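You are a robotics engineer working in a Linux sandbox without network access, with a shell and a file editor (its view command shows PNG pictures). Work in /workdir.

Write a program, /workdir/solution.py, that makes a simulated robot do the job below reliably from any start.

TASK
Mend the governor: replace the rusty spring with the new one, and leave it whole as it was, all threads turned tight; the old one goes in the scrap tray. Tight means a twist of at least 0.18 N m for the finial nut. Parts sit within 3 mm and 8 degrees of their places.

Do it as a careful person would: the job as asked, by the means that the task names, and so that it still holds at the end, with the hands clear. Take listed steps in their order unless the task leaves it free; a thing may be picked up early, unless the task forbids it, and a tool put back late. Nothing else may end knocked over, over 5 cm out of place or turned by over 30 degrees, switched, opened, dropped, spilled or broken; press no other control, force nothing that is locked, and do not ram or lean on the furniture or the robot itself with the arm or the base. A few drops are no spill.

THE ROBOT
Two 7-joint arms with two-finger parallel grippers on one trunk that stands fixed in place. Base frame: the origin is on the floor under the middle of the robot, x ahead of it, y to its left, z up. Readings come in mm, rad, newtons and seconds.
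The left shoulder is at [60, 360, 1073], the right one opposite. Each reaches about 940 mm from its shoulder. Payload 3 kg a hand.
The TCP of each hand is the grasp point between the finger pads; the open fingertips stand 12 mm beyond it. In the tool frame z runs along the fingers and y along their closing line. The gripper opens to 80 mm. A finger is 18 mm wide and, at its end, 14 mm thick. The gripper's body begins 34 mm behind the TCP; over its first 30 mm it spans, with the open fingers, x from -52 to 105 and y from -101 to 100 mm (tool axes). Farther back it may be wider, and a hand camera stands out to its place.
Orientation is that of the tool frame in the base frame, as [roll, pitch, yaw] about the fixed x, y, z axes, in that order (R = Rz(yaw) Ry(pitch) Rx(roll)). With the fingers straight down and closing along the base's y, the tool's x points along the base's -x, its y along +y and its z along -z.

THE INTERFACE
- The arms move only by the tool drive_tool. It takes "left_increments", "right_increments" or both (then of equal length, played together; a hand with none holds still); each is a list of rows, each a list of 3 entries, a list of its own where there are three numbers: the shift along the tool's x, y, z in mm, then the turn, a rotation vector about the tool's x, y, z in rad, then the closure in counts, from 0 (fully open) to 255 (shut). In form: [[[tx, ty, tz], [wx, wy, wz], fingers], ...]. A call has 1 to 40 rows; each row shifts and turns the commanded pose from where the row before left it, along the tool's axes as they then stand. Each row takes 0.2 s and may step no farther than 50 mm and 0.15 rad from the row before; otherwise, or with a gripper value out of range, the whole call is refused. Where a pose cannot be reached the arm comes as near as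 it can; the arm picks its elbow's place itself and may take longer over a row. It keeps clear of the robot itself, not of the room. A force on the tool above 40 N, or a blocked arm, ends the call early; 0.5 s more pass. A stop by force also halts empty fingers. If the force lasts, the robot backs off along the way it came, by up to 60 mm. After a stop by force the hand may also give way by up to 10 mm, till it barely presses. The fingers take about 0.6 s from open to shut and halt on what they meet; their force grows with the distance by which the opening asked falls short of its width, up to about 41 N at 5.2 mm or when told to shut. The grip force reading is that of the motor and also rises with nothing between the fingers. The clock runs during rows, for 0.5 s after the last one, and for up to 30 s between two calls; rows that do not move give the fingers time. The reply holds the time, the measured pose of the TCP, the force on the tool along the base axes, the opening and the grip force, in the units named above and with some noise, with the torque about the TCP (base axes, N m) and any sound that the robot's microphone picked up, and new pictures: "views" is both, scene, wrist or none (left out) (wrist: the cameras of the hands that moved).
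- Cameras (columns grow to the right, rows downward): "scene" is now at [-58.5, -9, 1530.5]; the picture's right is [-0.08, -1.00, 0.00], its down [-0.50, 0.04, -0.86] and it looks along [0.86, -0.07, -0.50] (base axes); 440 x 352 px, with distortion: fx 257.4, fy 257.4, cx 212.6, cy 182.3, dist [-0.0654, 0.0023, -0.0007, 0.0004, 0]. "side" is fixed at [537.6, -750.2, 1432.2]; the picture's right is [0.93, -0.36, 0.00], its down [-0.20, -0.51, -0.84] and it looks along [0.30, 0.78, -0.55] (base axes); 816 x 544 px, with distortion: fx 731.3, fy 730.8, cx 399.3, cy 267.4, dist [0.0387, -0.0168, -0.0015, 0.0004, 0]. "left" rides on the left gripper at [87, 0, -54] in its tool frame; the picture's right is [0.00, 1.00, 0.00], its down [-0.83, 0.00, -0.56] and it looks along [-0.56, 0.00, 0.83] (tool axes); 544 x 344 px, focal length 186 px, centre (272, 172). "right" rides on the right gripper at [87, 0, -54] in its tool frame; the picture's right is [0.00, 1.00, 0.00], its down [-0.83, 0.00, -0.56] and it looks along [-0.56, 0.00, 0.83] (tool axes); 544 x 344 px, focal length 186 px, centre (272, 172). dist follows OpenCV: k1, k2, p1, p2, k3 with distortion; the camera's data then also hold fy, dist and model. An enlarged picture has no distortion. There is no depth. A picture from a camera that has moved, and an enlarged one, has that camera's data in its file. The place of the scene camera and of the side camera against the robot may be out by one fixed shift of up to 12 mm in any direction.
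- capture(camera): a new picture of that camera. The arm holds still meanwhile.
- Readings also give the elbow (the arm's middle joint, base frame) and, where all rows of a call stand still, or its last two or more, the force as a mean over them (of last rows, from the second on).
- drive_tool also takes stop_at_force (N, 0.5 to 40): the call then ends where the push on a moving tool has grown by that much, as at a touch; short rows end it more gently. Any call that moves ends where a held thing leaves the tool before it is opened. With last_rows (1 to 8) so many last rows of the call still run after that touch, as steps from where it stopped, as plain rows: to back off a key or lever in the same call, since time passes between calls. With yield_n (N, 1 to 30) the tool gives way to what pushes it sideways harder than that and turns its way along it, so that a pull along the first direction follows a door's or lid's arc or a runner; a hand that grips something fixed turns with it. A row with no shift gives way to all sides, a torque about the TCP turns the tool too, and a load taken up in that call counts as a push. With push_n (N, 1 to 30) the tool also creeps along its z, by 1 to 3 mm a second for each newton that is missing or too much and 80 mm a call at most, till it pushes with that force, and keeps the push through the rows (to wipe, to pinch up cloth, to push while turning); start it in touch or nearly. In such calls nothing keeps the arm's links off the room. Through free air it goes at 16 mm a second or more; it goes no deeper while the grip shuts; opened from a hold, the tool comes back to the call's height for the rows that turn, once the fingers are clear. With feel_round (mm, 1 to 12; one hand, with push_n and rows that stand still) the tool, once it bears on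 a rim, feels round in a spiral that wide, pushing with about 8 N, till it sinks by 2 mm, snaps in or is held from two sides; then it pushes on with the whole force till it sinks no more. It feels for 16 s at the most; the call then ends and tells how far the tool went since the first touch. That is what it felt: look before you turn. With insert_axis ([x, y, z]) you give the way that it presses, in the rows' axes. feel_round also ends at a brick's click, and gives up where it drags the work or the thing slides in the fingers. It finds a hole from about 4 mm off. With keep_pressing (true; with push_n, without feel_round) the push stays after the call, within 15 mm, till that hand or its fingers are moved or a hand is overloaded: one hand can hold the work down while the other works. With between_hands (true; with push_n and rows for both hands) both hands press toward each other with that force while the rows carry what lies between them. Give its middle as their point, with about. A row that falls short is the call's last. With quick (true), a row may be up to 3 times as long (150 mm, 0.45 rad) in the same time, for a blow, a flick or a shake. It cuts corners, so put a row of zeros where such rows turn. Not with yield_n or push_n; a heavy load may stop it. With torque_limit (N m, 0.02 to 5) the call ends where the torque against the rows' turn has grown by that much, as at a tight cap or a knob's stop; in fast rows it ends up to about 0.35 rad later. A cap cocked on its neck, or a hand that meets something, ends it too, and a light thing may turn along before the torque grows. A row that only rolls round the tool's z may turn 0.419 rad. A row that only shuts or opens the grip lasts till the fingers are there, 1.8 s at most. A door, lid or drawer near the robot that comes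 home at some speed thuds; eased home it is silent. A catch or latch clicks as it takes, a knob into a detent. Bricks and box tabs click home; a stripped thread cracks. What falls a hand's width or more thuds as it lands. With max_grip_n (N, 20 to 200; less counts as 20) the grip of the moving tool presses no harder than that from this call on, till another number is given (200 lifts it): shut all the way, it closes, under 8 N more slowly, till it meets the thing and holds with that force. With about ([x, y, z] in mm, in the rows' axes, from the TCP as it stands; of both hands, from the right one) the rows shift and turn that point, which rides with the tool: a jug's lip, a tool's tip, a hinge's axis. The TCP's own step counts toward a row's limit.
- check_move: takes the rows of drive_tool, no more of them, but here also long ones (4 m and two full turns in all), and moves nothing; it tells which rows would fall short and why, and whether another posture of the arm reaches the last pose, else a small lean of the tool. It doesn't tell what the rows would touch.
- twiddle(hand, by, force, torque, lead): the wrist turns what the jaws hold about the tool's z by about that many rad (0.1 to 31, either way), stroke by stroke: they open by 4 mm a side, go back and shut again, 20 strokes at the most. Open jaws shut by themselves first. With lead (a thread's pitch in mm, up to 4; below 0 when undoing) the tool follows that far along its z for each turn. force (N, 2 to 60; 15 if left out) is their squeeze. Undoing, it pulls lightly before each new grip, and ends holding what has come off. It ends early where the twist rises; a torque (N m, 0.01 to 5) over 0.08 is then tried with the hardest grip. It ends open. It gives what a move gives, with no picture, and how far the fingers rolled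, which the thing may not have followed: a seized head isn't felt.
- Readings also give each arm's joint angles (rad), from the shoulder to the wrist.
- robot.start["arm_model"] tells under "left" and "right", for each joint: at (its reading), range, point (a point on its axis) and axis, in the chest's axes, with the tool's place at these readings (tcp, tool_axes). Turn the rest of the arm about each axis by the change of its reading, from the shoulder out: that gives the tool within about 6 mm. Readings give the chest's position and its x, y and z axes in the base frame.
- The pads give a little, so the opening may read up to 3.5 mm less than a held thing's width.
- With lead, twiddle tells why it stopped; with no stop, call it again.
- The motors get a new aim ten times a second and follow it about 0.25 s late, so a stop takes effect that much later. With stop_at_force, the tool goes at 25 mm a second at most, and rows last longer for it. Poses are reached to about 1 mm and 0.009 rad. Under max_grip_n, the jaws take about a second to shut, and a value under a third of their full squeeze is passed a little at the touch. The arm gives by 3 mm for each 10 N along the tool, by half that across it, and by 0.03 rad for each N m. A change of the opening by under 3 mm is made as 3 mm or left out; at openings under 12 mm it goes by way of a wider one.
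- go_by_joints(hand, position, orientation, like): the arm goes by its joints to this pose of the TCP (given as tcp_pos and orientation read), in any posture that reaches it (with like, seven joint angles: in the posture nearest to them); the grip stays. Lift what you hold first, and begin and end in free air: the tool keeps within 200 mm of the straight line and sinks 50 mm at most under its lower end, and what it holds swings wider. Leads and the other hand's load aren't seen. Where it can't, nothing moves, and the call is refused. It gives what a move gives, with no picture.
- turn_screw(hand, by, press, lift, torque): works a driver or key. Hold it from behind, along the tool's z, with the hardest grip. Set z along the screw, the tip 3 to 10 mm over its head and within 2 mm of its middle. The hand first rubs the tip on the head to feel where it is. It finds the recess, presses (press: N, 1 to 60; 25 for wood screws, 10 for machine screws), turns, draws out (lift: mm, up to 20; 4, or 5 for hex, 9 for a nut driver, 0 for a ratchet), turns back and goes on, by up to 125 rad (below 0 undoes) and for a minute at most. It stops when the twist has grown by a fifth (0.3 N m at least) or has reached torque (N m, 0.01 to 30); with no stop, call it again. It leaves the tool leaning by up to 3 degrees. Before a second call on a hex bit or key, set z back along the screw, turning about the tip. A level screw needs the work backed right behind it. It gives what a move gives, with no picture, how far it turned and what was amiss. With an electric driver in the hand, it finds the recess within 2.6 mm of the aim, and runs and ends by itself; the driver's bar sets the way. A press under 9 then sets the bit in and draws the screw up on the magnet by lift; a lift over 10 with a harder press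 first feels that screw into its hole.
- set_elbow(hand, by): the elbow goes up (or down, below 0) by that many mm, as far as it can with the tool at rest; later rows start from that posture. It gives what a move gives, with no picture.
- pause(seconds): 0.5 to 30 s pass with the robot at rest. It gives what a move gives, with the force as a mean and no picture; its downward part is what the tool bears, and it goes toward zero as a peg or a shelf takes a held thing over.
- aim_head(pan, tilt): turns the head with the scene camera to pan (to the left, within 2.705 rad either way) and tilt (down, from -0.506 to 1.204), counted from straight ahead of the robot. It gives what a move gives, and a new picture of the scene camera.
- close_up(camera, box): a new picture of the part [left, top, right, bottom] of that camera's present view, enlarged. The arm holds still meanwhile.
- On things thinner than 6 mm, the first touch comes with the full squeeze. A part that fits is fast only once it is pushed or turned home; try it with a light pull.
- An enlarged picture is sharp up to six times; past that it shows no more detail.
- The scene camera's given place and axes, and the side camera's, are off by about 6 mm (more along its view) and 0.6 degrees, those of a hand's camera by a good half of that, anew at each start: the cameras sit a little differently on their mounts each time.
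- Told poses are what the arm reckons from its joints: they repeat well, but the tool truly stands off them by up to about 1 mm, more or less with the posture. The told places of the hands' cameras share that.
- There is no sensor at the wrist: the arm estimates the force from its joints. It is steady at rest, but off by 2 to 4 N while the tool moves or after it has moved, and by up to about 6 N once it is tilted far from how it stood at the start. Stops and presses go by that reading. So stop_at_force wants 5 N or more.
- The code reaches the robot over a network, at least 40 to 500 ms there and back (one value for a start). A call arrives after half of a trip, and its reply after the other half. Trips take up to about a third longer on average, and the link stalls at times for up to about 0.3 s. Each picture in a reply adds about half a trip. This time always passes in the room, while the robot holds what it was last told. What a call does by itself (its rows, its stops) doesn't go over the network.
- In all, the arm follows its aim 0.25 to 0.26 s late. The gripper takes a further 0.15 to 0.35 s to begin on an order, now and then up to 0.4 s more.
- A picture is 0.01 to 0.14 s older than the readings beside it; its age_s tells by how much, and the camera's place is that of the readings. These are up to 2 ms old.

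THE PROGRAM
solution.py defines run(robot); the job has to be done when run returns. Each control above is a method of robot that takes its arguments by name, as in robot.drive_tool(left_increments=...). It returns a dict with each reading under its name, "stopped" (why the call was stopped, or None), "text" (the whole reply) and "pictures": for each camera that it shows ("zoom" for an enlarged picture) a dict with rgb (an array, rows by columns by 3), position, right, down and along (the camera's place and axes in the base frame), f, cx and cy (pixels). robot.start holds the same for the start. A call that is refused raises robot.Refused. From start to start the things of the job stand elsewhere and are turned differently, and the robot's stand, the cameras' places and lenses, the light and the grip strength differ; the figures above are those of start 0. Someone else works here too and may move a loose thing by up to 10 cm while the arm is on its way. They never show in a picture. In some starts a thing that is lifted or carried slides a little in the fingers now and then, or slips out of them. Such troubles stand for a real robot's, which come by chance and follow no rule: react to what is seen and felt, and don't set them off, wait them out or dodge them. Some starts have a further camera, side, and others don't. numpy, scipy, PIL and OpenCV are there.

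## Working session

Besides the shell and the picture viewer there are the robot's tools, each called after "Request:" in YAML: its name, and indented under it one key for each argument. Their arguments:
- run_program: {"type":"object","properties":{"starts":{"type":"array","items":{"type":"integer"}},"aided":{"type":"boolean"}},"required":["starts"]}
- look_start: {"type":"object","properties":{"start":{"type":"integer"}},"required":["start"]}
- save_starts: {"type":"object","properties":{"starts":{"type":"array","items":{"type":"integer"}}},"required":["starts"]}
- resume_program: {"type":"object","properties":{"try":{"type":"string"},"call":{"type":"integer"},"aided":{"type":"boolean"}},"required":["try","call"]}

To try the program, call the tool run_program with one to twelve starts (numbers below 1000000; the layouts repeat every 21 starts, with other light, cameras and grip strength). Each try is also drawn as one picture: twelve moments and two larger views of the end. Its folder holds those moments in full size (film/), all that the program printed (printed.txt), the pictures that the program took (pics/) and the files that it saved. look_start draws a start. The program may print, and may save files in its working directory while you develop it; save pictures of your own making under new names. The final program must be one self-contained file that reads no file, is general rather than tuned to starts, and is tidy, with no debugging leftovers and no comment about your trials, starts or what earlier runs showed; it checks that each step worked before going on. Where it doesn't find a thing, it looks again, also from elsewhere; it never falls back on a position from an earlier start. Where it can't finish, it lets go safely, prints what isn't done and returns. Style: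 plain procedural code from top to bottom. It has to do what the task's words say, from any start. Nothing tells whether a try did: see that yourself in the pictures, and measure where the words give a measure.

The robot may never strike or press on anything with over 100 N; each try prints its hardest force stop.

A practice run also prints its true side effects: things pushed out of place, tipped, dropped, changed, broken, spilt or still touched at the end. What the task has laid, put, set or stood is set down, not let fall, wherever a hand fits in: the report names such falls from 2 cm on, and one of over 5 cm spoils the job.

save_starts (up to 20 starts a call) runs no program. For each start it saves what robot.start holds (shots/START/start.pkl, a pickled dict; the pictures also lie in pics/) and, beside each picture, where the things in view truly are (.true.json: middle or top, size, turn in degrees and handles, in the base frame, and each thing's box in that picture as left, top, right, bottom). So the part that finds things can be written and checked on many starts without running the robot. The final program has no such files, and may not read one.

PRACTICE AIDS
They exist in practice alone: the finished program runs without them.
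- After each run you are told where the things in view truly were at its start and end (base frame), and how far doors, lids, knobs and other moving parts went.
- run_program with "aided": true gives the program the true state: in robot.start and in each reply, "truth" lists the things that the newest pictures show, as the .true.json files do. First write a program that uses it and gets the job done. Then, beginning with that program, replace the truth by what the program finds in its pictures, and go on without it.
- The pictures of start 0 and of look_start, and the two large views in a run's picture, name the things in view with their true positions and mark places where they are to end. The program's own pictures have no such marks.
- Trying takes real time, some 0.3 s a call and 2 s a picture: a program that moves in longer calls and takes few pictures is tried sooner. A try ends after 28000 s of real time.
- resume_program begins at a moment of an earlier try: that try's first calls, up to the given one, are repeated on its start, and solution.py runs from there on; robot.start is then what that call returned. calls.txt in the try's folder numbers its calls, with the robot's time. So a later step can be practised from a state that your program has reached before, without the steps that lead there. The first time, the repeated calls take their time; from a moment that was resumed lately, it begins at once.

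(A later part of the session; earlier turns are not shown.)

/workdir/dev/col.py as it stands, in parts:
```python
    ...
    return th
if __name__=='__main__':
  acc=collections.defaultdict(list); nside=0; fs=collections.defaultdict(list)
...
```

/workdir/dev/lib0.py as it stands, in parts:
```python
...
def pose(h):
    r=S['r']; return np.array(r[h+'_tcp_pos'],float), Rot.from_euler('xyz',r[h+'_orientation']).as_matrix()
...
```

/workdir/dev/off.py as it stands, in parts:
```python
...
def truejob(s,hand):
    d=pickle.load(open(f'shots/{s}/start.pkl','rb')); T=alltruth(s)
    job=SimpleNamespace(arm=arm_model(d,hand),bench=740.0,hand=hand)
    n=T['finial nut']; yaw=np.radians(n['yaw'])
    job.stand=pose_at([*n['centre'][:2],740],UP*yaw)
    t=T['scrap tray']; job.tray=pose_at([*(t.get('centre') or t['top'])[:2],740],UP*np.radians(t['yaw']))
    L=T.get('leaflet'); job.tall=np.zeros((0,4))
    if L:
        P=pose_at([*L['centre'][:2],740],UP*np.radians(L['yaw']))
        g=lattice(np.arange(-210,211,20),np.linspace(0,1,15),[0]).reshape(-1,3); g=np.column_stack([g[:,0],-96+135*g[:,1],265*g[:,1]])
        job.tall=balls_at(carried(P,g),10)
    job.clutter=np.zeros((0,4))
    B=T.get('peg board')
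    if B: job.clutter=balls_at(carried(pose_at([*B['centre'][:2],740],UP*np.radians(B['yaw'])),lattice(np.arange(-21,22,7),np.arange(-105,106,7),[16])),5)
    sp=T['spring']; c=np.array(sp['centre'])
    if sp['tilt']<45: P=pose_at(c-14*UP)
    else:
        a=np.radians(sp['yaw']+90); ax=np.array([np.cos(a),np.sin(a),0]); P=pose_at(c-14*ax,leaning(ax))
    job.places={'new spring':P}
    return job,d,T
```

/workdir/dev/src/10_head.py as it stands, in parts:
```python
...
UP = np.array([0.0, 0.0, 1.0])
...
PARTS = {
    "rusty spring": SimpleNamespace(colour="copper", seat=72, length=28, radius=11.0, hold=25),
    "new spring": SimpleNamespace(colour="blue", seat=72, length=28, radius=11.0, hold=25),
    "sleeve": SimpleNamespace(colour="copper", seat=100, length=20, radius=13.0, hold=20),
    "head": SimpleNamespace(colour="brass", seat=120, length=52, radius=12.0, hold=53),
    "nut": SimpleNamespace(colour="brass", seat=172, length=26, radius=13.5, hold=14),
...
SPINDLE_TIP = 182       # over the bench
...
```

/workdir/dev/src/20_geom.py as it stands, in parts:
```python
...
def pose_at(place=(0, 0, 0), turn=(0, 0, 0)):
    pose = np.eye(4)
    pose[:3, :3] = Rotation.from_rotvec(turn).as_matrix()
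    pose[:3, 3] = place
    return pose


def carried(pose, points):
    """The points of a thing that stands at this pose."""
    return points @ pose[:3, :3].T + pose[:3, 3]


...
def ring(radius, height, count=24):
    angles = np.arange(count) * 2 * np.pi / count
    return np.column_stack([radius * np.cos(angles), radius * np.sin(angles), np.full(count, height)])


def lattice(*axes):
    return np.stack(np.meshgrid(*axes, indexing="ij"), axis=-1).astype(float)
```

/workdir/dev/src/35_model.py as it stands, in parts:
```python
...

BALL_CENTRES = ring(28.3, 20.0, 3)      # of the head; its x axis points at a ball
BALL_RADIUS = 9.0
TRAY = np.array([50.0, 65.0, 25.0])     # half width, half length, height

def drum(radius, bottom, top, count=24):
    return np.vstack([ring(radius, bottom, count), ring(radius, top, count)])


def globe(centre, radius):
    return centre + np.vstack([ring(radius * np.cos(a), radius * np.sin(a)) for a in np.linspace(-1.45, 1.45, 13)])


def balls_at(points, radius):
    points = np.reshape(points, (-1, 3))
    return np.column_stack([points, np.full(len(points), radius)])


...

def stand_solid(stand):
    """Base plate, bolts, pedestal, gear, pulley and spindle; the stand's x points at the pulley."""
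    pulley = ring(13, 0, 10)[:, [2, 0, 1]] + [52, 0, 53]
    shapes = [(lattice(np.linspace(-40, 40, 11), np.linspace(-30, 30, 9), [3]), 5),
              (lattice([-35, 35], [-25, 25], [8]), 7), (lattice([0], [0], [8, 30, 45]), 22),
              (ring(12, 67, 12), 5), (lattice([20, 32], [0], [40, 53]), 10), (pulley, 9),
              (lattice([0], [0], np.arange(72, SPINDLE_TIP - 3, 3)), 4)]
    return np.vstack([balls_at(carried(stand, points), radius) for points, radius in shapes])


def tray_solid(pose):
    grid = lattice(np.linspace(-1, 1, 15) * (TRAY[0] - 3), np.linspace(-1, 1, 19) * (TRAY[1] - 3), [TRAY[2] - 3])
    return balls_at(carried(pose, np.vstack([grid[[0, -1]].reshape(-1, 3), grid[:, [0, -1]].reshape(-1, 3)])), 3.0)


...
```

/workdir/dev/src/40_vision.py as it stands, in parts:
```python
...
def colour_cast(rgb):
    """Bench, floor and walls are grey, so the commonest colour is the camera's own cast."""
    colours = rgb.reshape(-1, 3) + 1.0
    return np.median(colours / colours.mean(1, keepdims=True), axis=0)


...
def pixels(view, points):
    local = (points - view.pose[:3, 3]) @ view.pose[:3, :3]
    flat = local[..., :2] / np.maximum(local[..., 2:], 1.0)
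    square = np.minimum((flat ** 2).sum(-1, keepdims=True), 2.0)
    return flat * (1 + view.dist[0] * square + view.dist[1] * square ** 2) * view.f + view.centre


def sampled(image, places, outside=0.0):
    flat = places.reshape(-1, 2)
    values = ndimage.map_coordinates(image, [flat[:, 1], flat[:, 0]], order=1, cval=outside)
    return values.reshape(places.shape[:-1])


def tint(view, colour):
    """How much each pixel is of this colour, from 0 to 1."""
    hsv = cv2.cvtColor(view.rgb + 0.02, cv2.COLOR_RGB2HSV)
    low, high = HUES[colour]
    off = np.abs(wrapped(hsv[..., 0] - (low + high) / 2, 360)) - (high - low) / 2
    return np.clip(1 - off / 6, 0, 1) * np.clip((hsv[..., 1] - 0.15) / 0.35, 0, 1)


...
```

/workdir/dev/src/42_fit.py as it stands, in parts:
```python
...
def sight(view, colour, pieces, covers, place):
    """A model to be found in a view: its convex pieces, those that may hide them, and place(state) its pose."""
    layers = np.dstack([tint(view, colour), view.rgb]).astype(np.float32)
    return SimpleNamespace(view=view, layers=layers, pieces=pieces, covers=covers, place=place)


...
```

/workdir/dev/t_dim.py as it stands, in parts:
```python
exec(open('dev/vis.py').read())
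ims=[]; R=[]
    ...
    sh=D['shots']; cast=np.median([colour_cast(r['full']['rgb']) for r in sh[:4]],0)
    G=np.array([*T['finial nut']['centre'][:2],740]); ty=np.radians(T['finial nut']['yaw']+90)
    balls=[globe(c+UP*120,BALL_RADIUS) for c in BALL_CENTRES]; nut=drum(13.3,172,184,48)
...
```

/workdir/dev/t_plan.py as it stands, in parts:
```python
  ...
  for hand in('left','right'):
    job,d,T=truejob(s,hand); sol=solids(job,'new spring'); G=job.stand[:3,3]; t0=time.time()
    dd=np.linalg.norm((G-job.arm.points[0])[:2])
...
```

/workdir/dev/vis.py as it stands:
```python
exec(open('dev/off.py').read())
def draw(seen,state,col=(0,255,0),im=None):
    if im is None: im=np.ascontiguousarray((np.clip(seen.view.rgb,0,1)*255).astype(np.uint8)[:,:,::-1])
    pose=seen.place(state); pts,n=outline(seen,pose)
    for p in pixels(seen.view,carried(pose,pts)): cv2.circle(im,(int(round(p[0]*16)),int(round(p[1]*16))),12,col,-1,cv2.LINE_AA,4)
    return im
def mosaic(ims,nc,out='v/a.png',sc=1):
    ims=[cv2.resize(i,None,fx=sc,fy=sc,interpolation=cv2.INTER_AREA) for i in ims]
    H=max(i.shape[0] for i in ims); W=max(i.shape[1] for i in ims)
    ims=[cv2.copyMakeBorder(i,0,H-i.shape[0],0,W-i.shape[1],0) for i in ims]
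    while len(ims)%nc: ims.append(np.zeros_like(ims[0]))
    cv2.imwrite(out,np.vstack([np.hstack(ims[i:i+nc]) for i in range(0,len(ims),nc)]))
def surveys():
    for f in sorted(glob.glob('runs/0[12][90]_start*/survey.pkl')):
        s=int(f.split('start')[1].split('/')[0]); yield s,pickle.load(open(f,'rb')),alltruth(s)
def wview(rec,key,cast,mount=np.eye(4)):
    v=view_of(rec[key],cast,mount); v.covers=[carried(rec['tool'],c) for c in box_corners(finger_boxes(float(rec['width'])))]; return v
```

View /workdir/v/a.png

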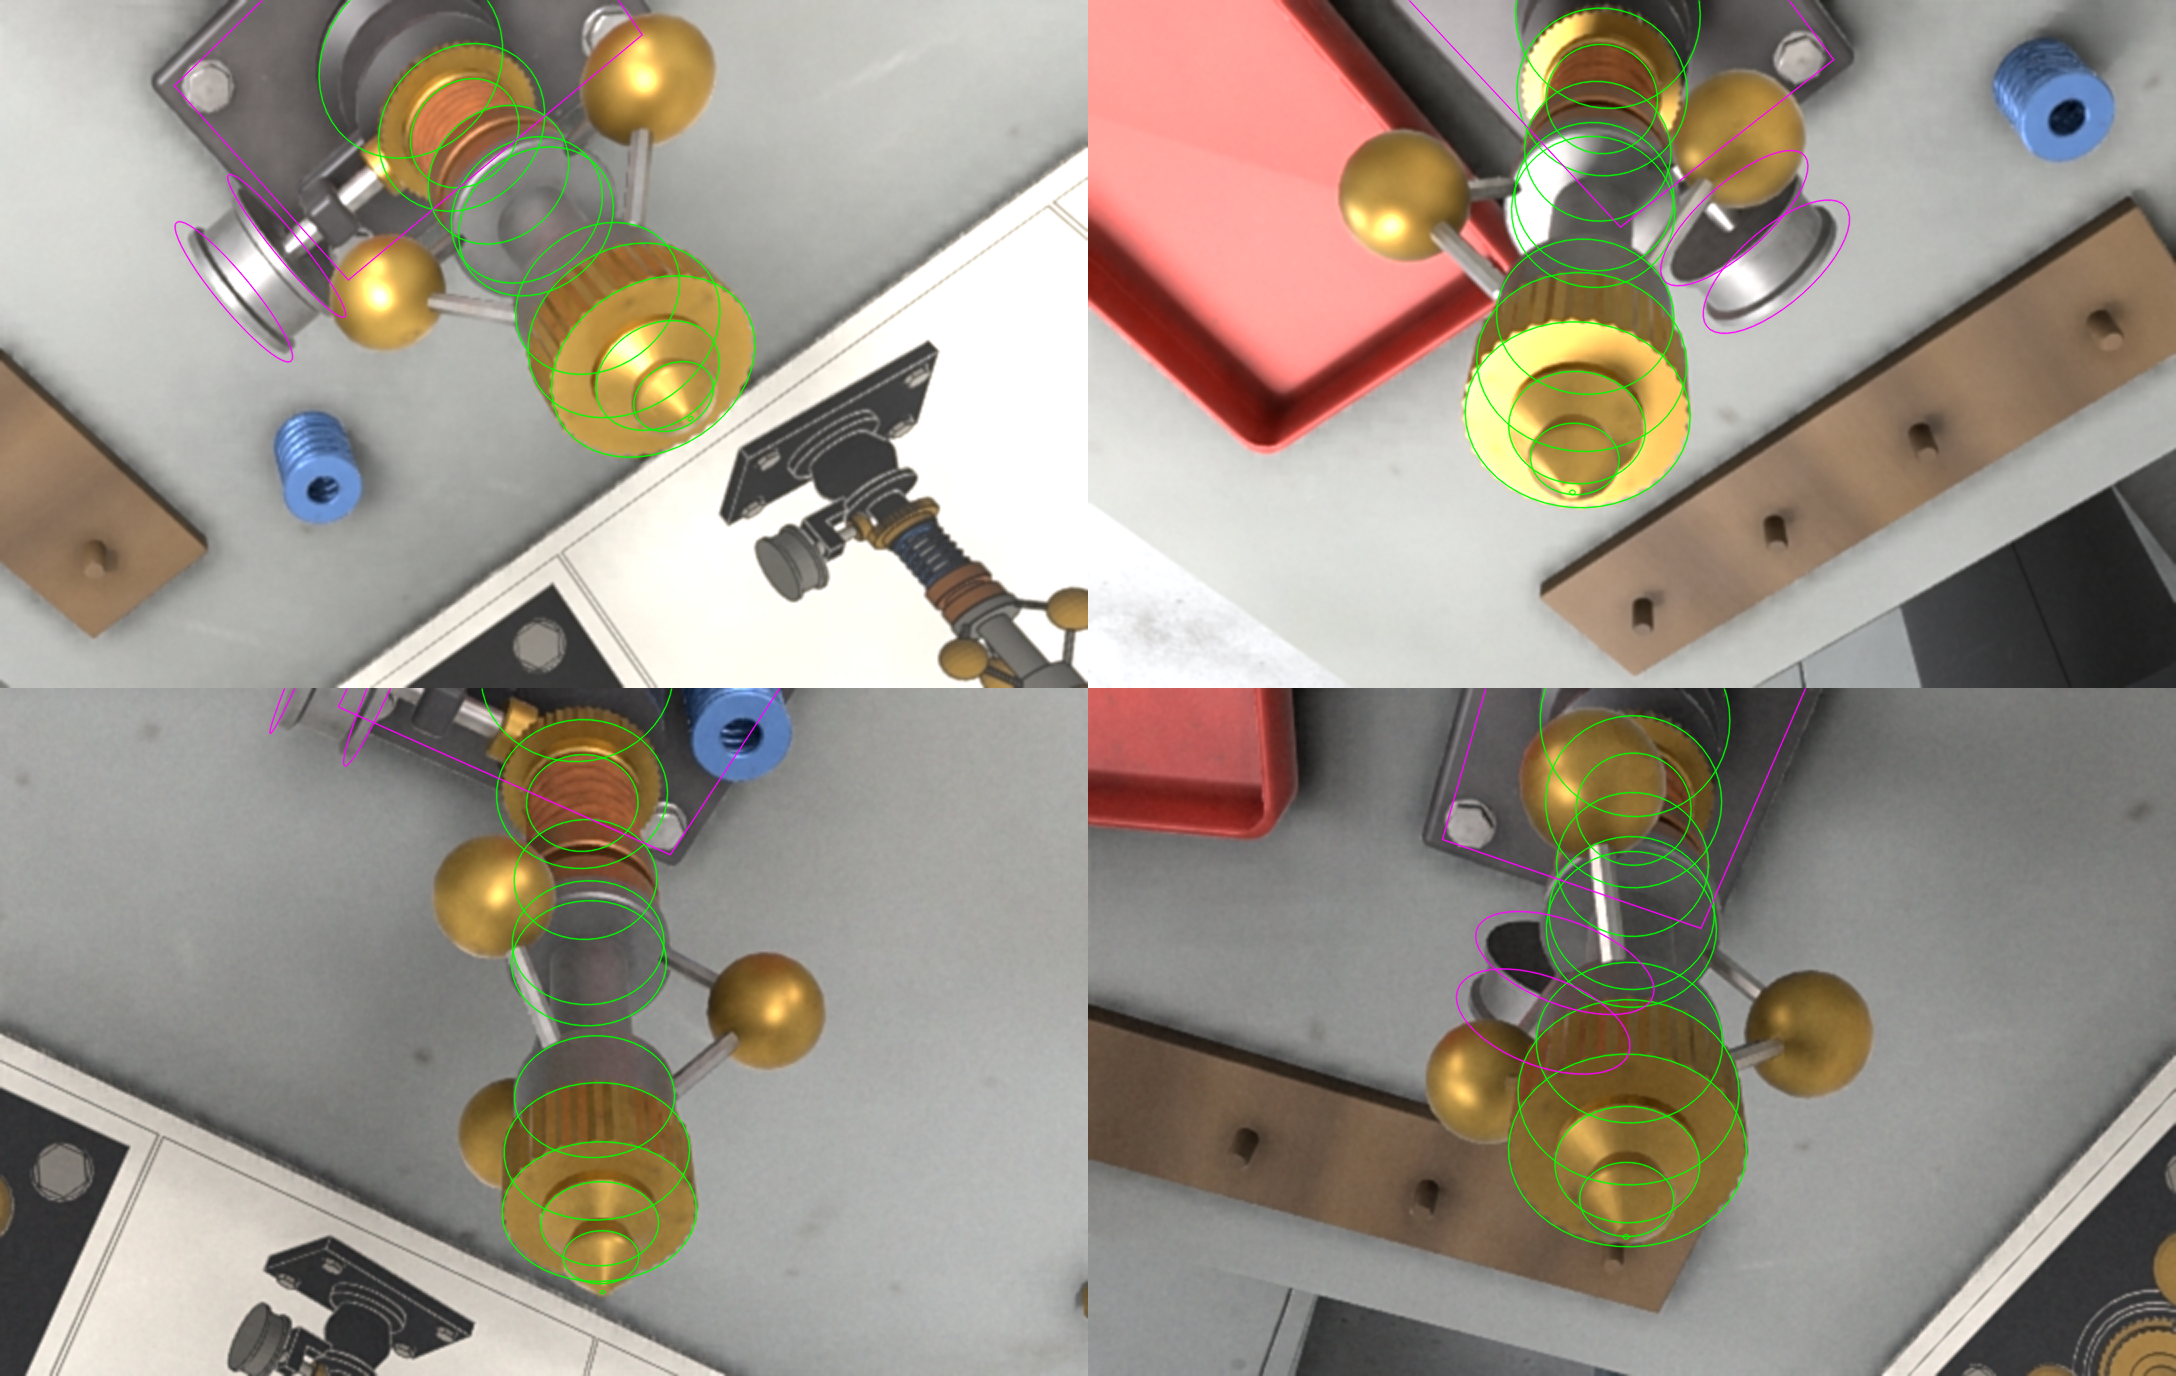

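```bash
cd /workdir; python3 - <<'E'
s=open('dev/src/35_model.py').read()
s=s.replace("ring(28.3, 20.0, 3)","ring(28.0, 20.0, 3)").replace("BALL_RADIUS = 9.0","BALL_RADIUS = 9.1")
s=s.replace("def drum(radius, bottom, top, count=24):\n    return np.vstack([ring(radius, bottom, count), ring(radius, top, count)])","def drum(radius, bottom, top):\n    return np.vstack([ring(radius, bottom, 48), ring(radius, top, 48)])")
a=s.index("def stand_solid"); b=s.index("def tray_solid")
s=s[:a]+'''def stand_solid(stand):
    """Base plate, bolts, pedestal, gear, pulley and spindle; the stand's x points at the pulley."""
    pulley = np.vstack([ring(13, reach, 10)[:, [2, 0, 1]] + 53 * UP for reach in (48, 55)])
    pedestal = np.vstack([ring(radius, height, 14) for radius, height in ((17, 9), (14, 26), (13, 36), (13, 46), (12, 67))])
    shapes = [(lattice(np.linspace(-44, 44, 15), np.linspace(-34, 34, 12), [4]), 4), (pedestal, 5),
              (lattice([-39, 39], [-29, 29], [9]), 6), (lattice([20, 32], [0], [40, 53]), 10), (pulley, 6),
              (lattice([0], [0], np.arange(72, SPINDLE_TIP - 3, 3)), 4)]
    return np.vstack([balls_at(carried(stand, points), radius) for points, radius in shapes])


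'''+s[b:]
s=s.replace('''def balls_at(''','''def shape_of(name):
    """The convex pieces that have the thing's colour, and its other pieces."""
    if name == "tray":
        corners = lattice([-1, 1], [-1, 1], [0]).reshape(-1, 1, 3)
        rims = [corners * (TRAY - inset) + ring(7, height) for inset, height in ((10, 0), (7, TRAY[2]))]
        return [np.reshape(rims, (-1, 3))], []
    if name == "head":
        return [globe(centre, BALL_RADIUS) for centre in BALL_CENTRES], [drum(13, 0, 6), drum(7, 6, 40), drum(12, 40, 52)]
    if name == "nut":
        return [drum(13.3, 0, 11), np.vstack([ring(3, 16), ring(5.1, 20), ring(0.8, 26)])], [drum(8, 11, 13)]
    return [drum(PARTS[name].radius, 0, PARTS[name].length)], []


def balls_at(''')
open('dev/src/35_model.py','w').write(s)
E
cat > dev/src/44_map.py <<'E'


# ---------------------------------------------------------------- the bench around the governor

def rays(view, places):
    directions = np.column_stack([(places - view.centre) / view.f, np.ones(len(places))]) @ view.pose[:3, :3].T
    return directions / np.linalg.norm(directions, axis=1, keepdims=True)


def marked_points(first, second):
    """The places of marks that can be followed from one picture to a second, taken close by."""
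    one, two = (np.uint8(np.clip(110 * view.rgb.mean(2) / view.rgb.mean(), 0, 255)) for view in (first, second))
    marks = cv2.goodFeaturesToTrack(one, 900, 0.01, 3)
    there = cv2.calcOpticalFlowPyrLK(one, two, marks, None, winSize=(9, 9), maxLevel=3)[0]
    back = cv2.calcOpticalFlowPyrLK(two, one, there, None, winSize=(9, 9), maxLevel=3)[0]
    steady = np.linalg.norm(back - marks, axis=2)[:, 0] < 0.4
    u, v = rays(first, marks[steady, 0]), rays(second, there[steady, 0])
    base, normal = second.pose[:3, 3] - first.pose[:3, 3], np.cross(u, v)
    square = (normal ** 2).sum(1) + 1e-12
    depth = (np.cross(base, v) * normal).sum(1) / square
    good = (square > 0.04 ** 2) & (depth > 0) & (np.abs(normal @ base) / np.sqrt(square) < 0.004 * depth)
    return first.pose[:3, 3] + u[good] * depth[good, None]


def tall_things(pairs, stand):
    """Balls that cover what rises from the bench around the governor, such as the leaflet."""
    points = np.vstack([marked_points(*pair) for pair in pairs])
    distance, height = np.linalg.norm((points - stand[:3, 3])[:, :2], axis=1), points[:, 2] - stand[2, 3]
    points = points[(distance > 90) & (distance < 520) & (height > 40) & (height < 300)]
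    points = points[cKDTree(points).query_ball_point(points, 35, return_length=True) >= 5]
    return balls_at(np.unique(np.round(points / 6), axis=0) * 6, 13.0)


def seen_from_above(views, images, cells):
    """The images' values at these cells, one layer for each view; nan where a view doesn't show the cell."""
    layers = []
    for view, image in zip(views, images):
        image = image.astype(np.float32)
        for cover in view.covers:
            cv2.fillConvexPoly(image, cv2.convexHull(np.int32(pixels(view, cover))), float("nan"))
        layers.append(sampled(image, pixels(view, cells), np.nan))
    return np.array(layers)


def share_of(layers):
    return np.nansum(layers, axis=0) / np.maximum(np.isfinite(layers).sum(0), 1.5)


def bench_cells(job, height=0.0):
    steps = np.arange(-330, 331, 3)
    return job.stand[:3, 3] + lattice(steps, steps, [height])[:, :, 0]


def map_bench(job, views):
    """Notes how much bare bench there is around each cell, and where low things lie."""
    cells = bench_cells(job)
    near = np.linalg.norm(cells - job.stand[:3, 3], axis=2) < 170
    greys = seen_from_above(views, [view.rgb.mean(2) for view in views], cells)
    colours = seen_from_above(views, [np.ptp(view.rgb, axis=2) / (view.rgb.max(2) + 0.05) for view in views], cells)
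    shades = greys / np.array([np.nanmedian(grey[near]) for grey in greys])[:, None, None]
    plain = np.where(np.isfinite(greys), (colours < 0.14) & (shades > 0.6) & (shades < 1.3), np.nan)
    job.bare = 3 * ndimage.distance_transform_edt(ndimage.median_filter(share_of(plain) > 0.45, 3))
    job.clutter = balls_at(cells[::2, ::2][job.bare[::2, ::2] == 0] + 15 * UP, 5.0)


def likely_places(job, name, views):
    """Where on the bench these views show the thing's colour, the likeliest place first."""
    colour, height, size = ("red", 12, 20) if name == "tray" else (PARTS[name].colour, 18, 16 if name == "head" else 6)
    cells = bench_cells(job, height)
    score = ndimage.gaussian_filter(share_of(seen_from_above(views, [tint(view, colour) for view in views], cells)), size / 3)
    peaks = (score == ndimage.maximum_filter(score, 13)) & (score > 0.08)
    return cells[peaks][np.argsort(-score[peaks])], -np.sort(-score[peaks])
E
cat > dev/t_map.py <<'E'
exec(open('dev/vis.py').read())
def calib(D,T):
    sh=D['shots']; cast=np.median([colour_cast(r['full']['rgb']) for r in sh[:4]],0)
    G=np.array([*T['finial nut']['centre'][:2],740]); ty=np.radians(T['finial nut']['yaw']+90)
    pieces=[p+UP*120 for p in shape_of('head')[0]]+[p+UP*172 for p in shape_of('nut')[0]]
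    covers=[p+UP*120 for p in shape_of('head')[1]]+[drum(13.5,72,120),drum(17.5,64,72)]
    vs=[wview(r,'zoom',cast) for r in sh[4:]]
    def base(v,x): return v.pose@np.linalg.inv(v.pose@pose_at(x[4:7],x[7:10]))@pose_at(x[:3],UP*x[3])
    x,found=fit([sight(v,'brass',pieces,covers,lambda x,v=v:base(v,x)) for v in vs],np.r_[G,ty,np.zeros(6)],[5,5,10,0.1,4,4,4,.005,.005,.005],[9,7,5,3,2,1,1])
    return cast,pose_at(x[4:7],x[7:10]),pose_at(x[:3],UP*(ty-np.pi/2)),found
if __name__=='__main__':
  ims=[]
  for s,D,T in surveys():
    cast,mount,stand,found=calib(D,T); sh=D['shots']; job=SimpleNamespace(stand=stand); t0=time.time()
    vs=[wview(r,'full',cast,mount) for r in sh[:8]]
    tall=tall_things([(vs[i],vs[7-i]) for i in range(4)],stand); map_bench(job,vs)
    im=np.dstack([np.clip(job.bare*5+80*(job.bare>0),0,255)]*3).astype(np.uint8); im=cv2.resize(im,None,fx=2,fy=2,interpolation=0)
    px=lambda p:(int((p[1]-stand[1,3]+330)/1.5),int((p[0]-stand[0,3]+330)/1.5))
    for p in tall: h=int(np.clip((p[2]-740),0,255)); cv2.circle(im,px(p),2,(h,0,255-h),-1)
    c,sc=likely_places(job,'new spring',vs); c2,sc2=likely_places(job,'tray',vs); t=T['scrap tray']
    print(s,round(found,2),stand[2,3].round(1),len(tall),'spring',(c[0]-T['spring']['centre'])[:2],sc[:4],'tray',(c2[0]-(t.get('centre') or t['top']))[:2],sc2[:3],round(time.time()-t0,1))
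    for p in c: cv2.circle(im,px(p),8,(255,128,0),1)
    cv2.putText(im,str(s),(5,25),0,0.9,(0,255,0),2); ims.append(im)
  mosaic(ims,4)
E
python3 dev/t_map.py
```

```text
0 0.94 740.1 236 spring [-2.7   0.56] [0.48] tray [2.3  2.56] [0.99 0.5 ] 0.5
1 0.93 739.6 133 spring [-0.02 -0.19] [0.61] tray [ 2.98 10.81] [0.99 0.51] 0.5
4 0.93 739.4 139 spring [-2.47  1.46] [0.73] tray [-1.47  3.46] [0.99 0.51] 0.5
10 0.94 740.6 251 spring [-1.73 -0.85] [0.75] tray [ 0.27 -0.85] [0.99 0.51] 0.5
12 0.94 739.8 285 spring [ 0.05 -2.72] [0.73 0.1 ] tray [2.05 3.28] [0.99 0.49] 0.5
14 0.88 740.1 197 spring [2.57 0.03] [0.68] tray [2.57 3.03] [0.99 0.49] 0.5
18 0.94 740.5 190 spring [3.48 1.38] [0.57] tray [ 0.48 -3.62] [0.99 0.5 ] 0.5
27 0.87 740.2 303 spring [ 0.13 -1.53] [0.69] tray [6.13 9.47] [0.99 0.49] 0.5
3 0.91 740.7 179 spring [-0.44 -0.16] [0.44] tray [0.56 1.84] [0.99 0.48] 0.4
32 0.88 740.0 180 spring [-0.26  3.04] [0.79] tray [1.74 3.04] [0.99 0.51] 0.4
37 0.9 740.1 281 spring [0.66 4.28] [0.66] tray [-2.34 -3.72] [0.98 0.48] 0.4
41 0.92 740.1 332 spring [-1.82 -1.88] [0.76] tray [ 0.18 -0.88] [0.99 0.48] 0.5
```

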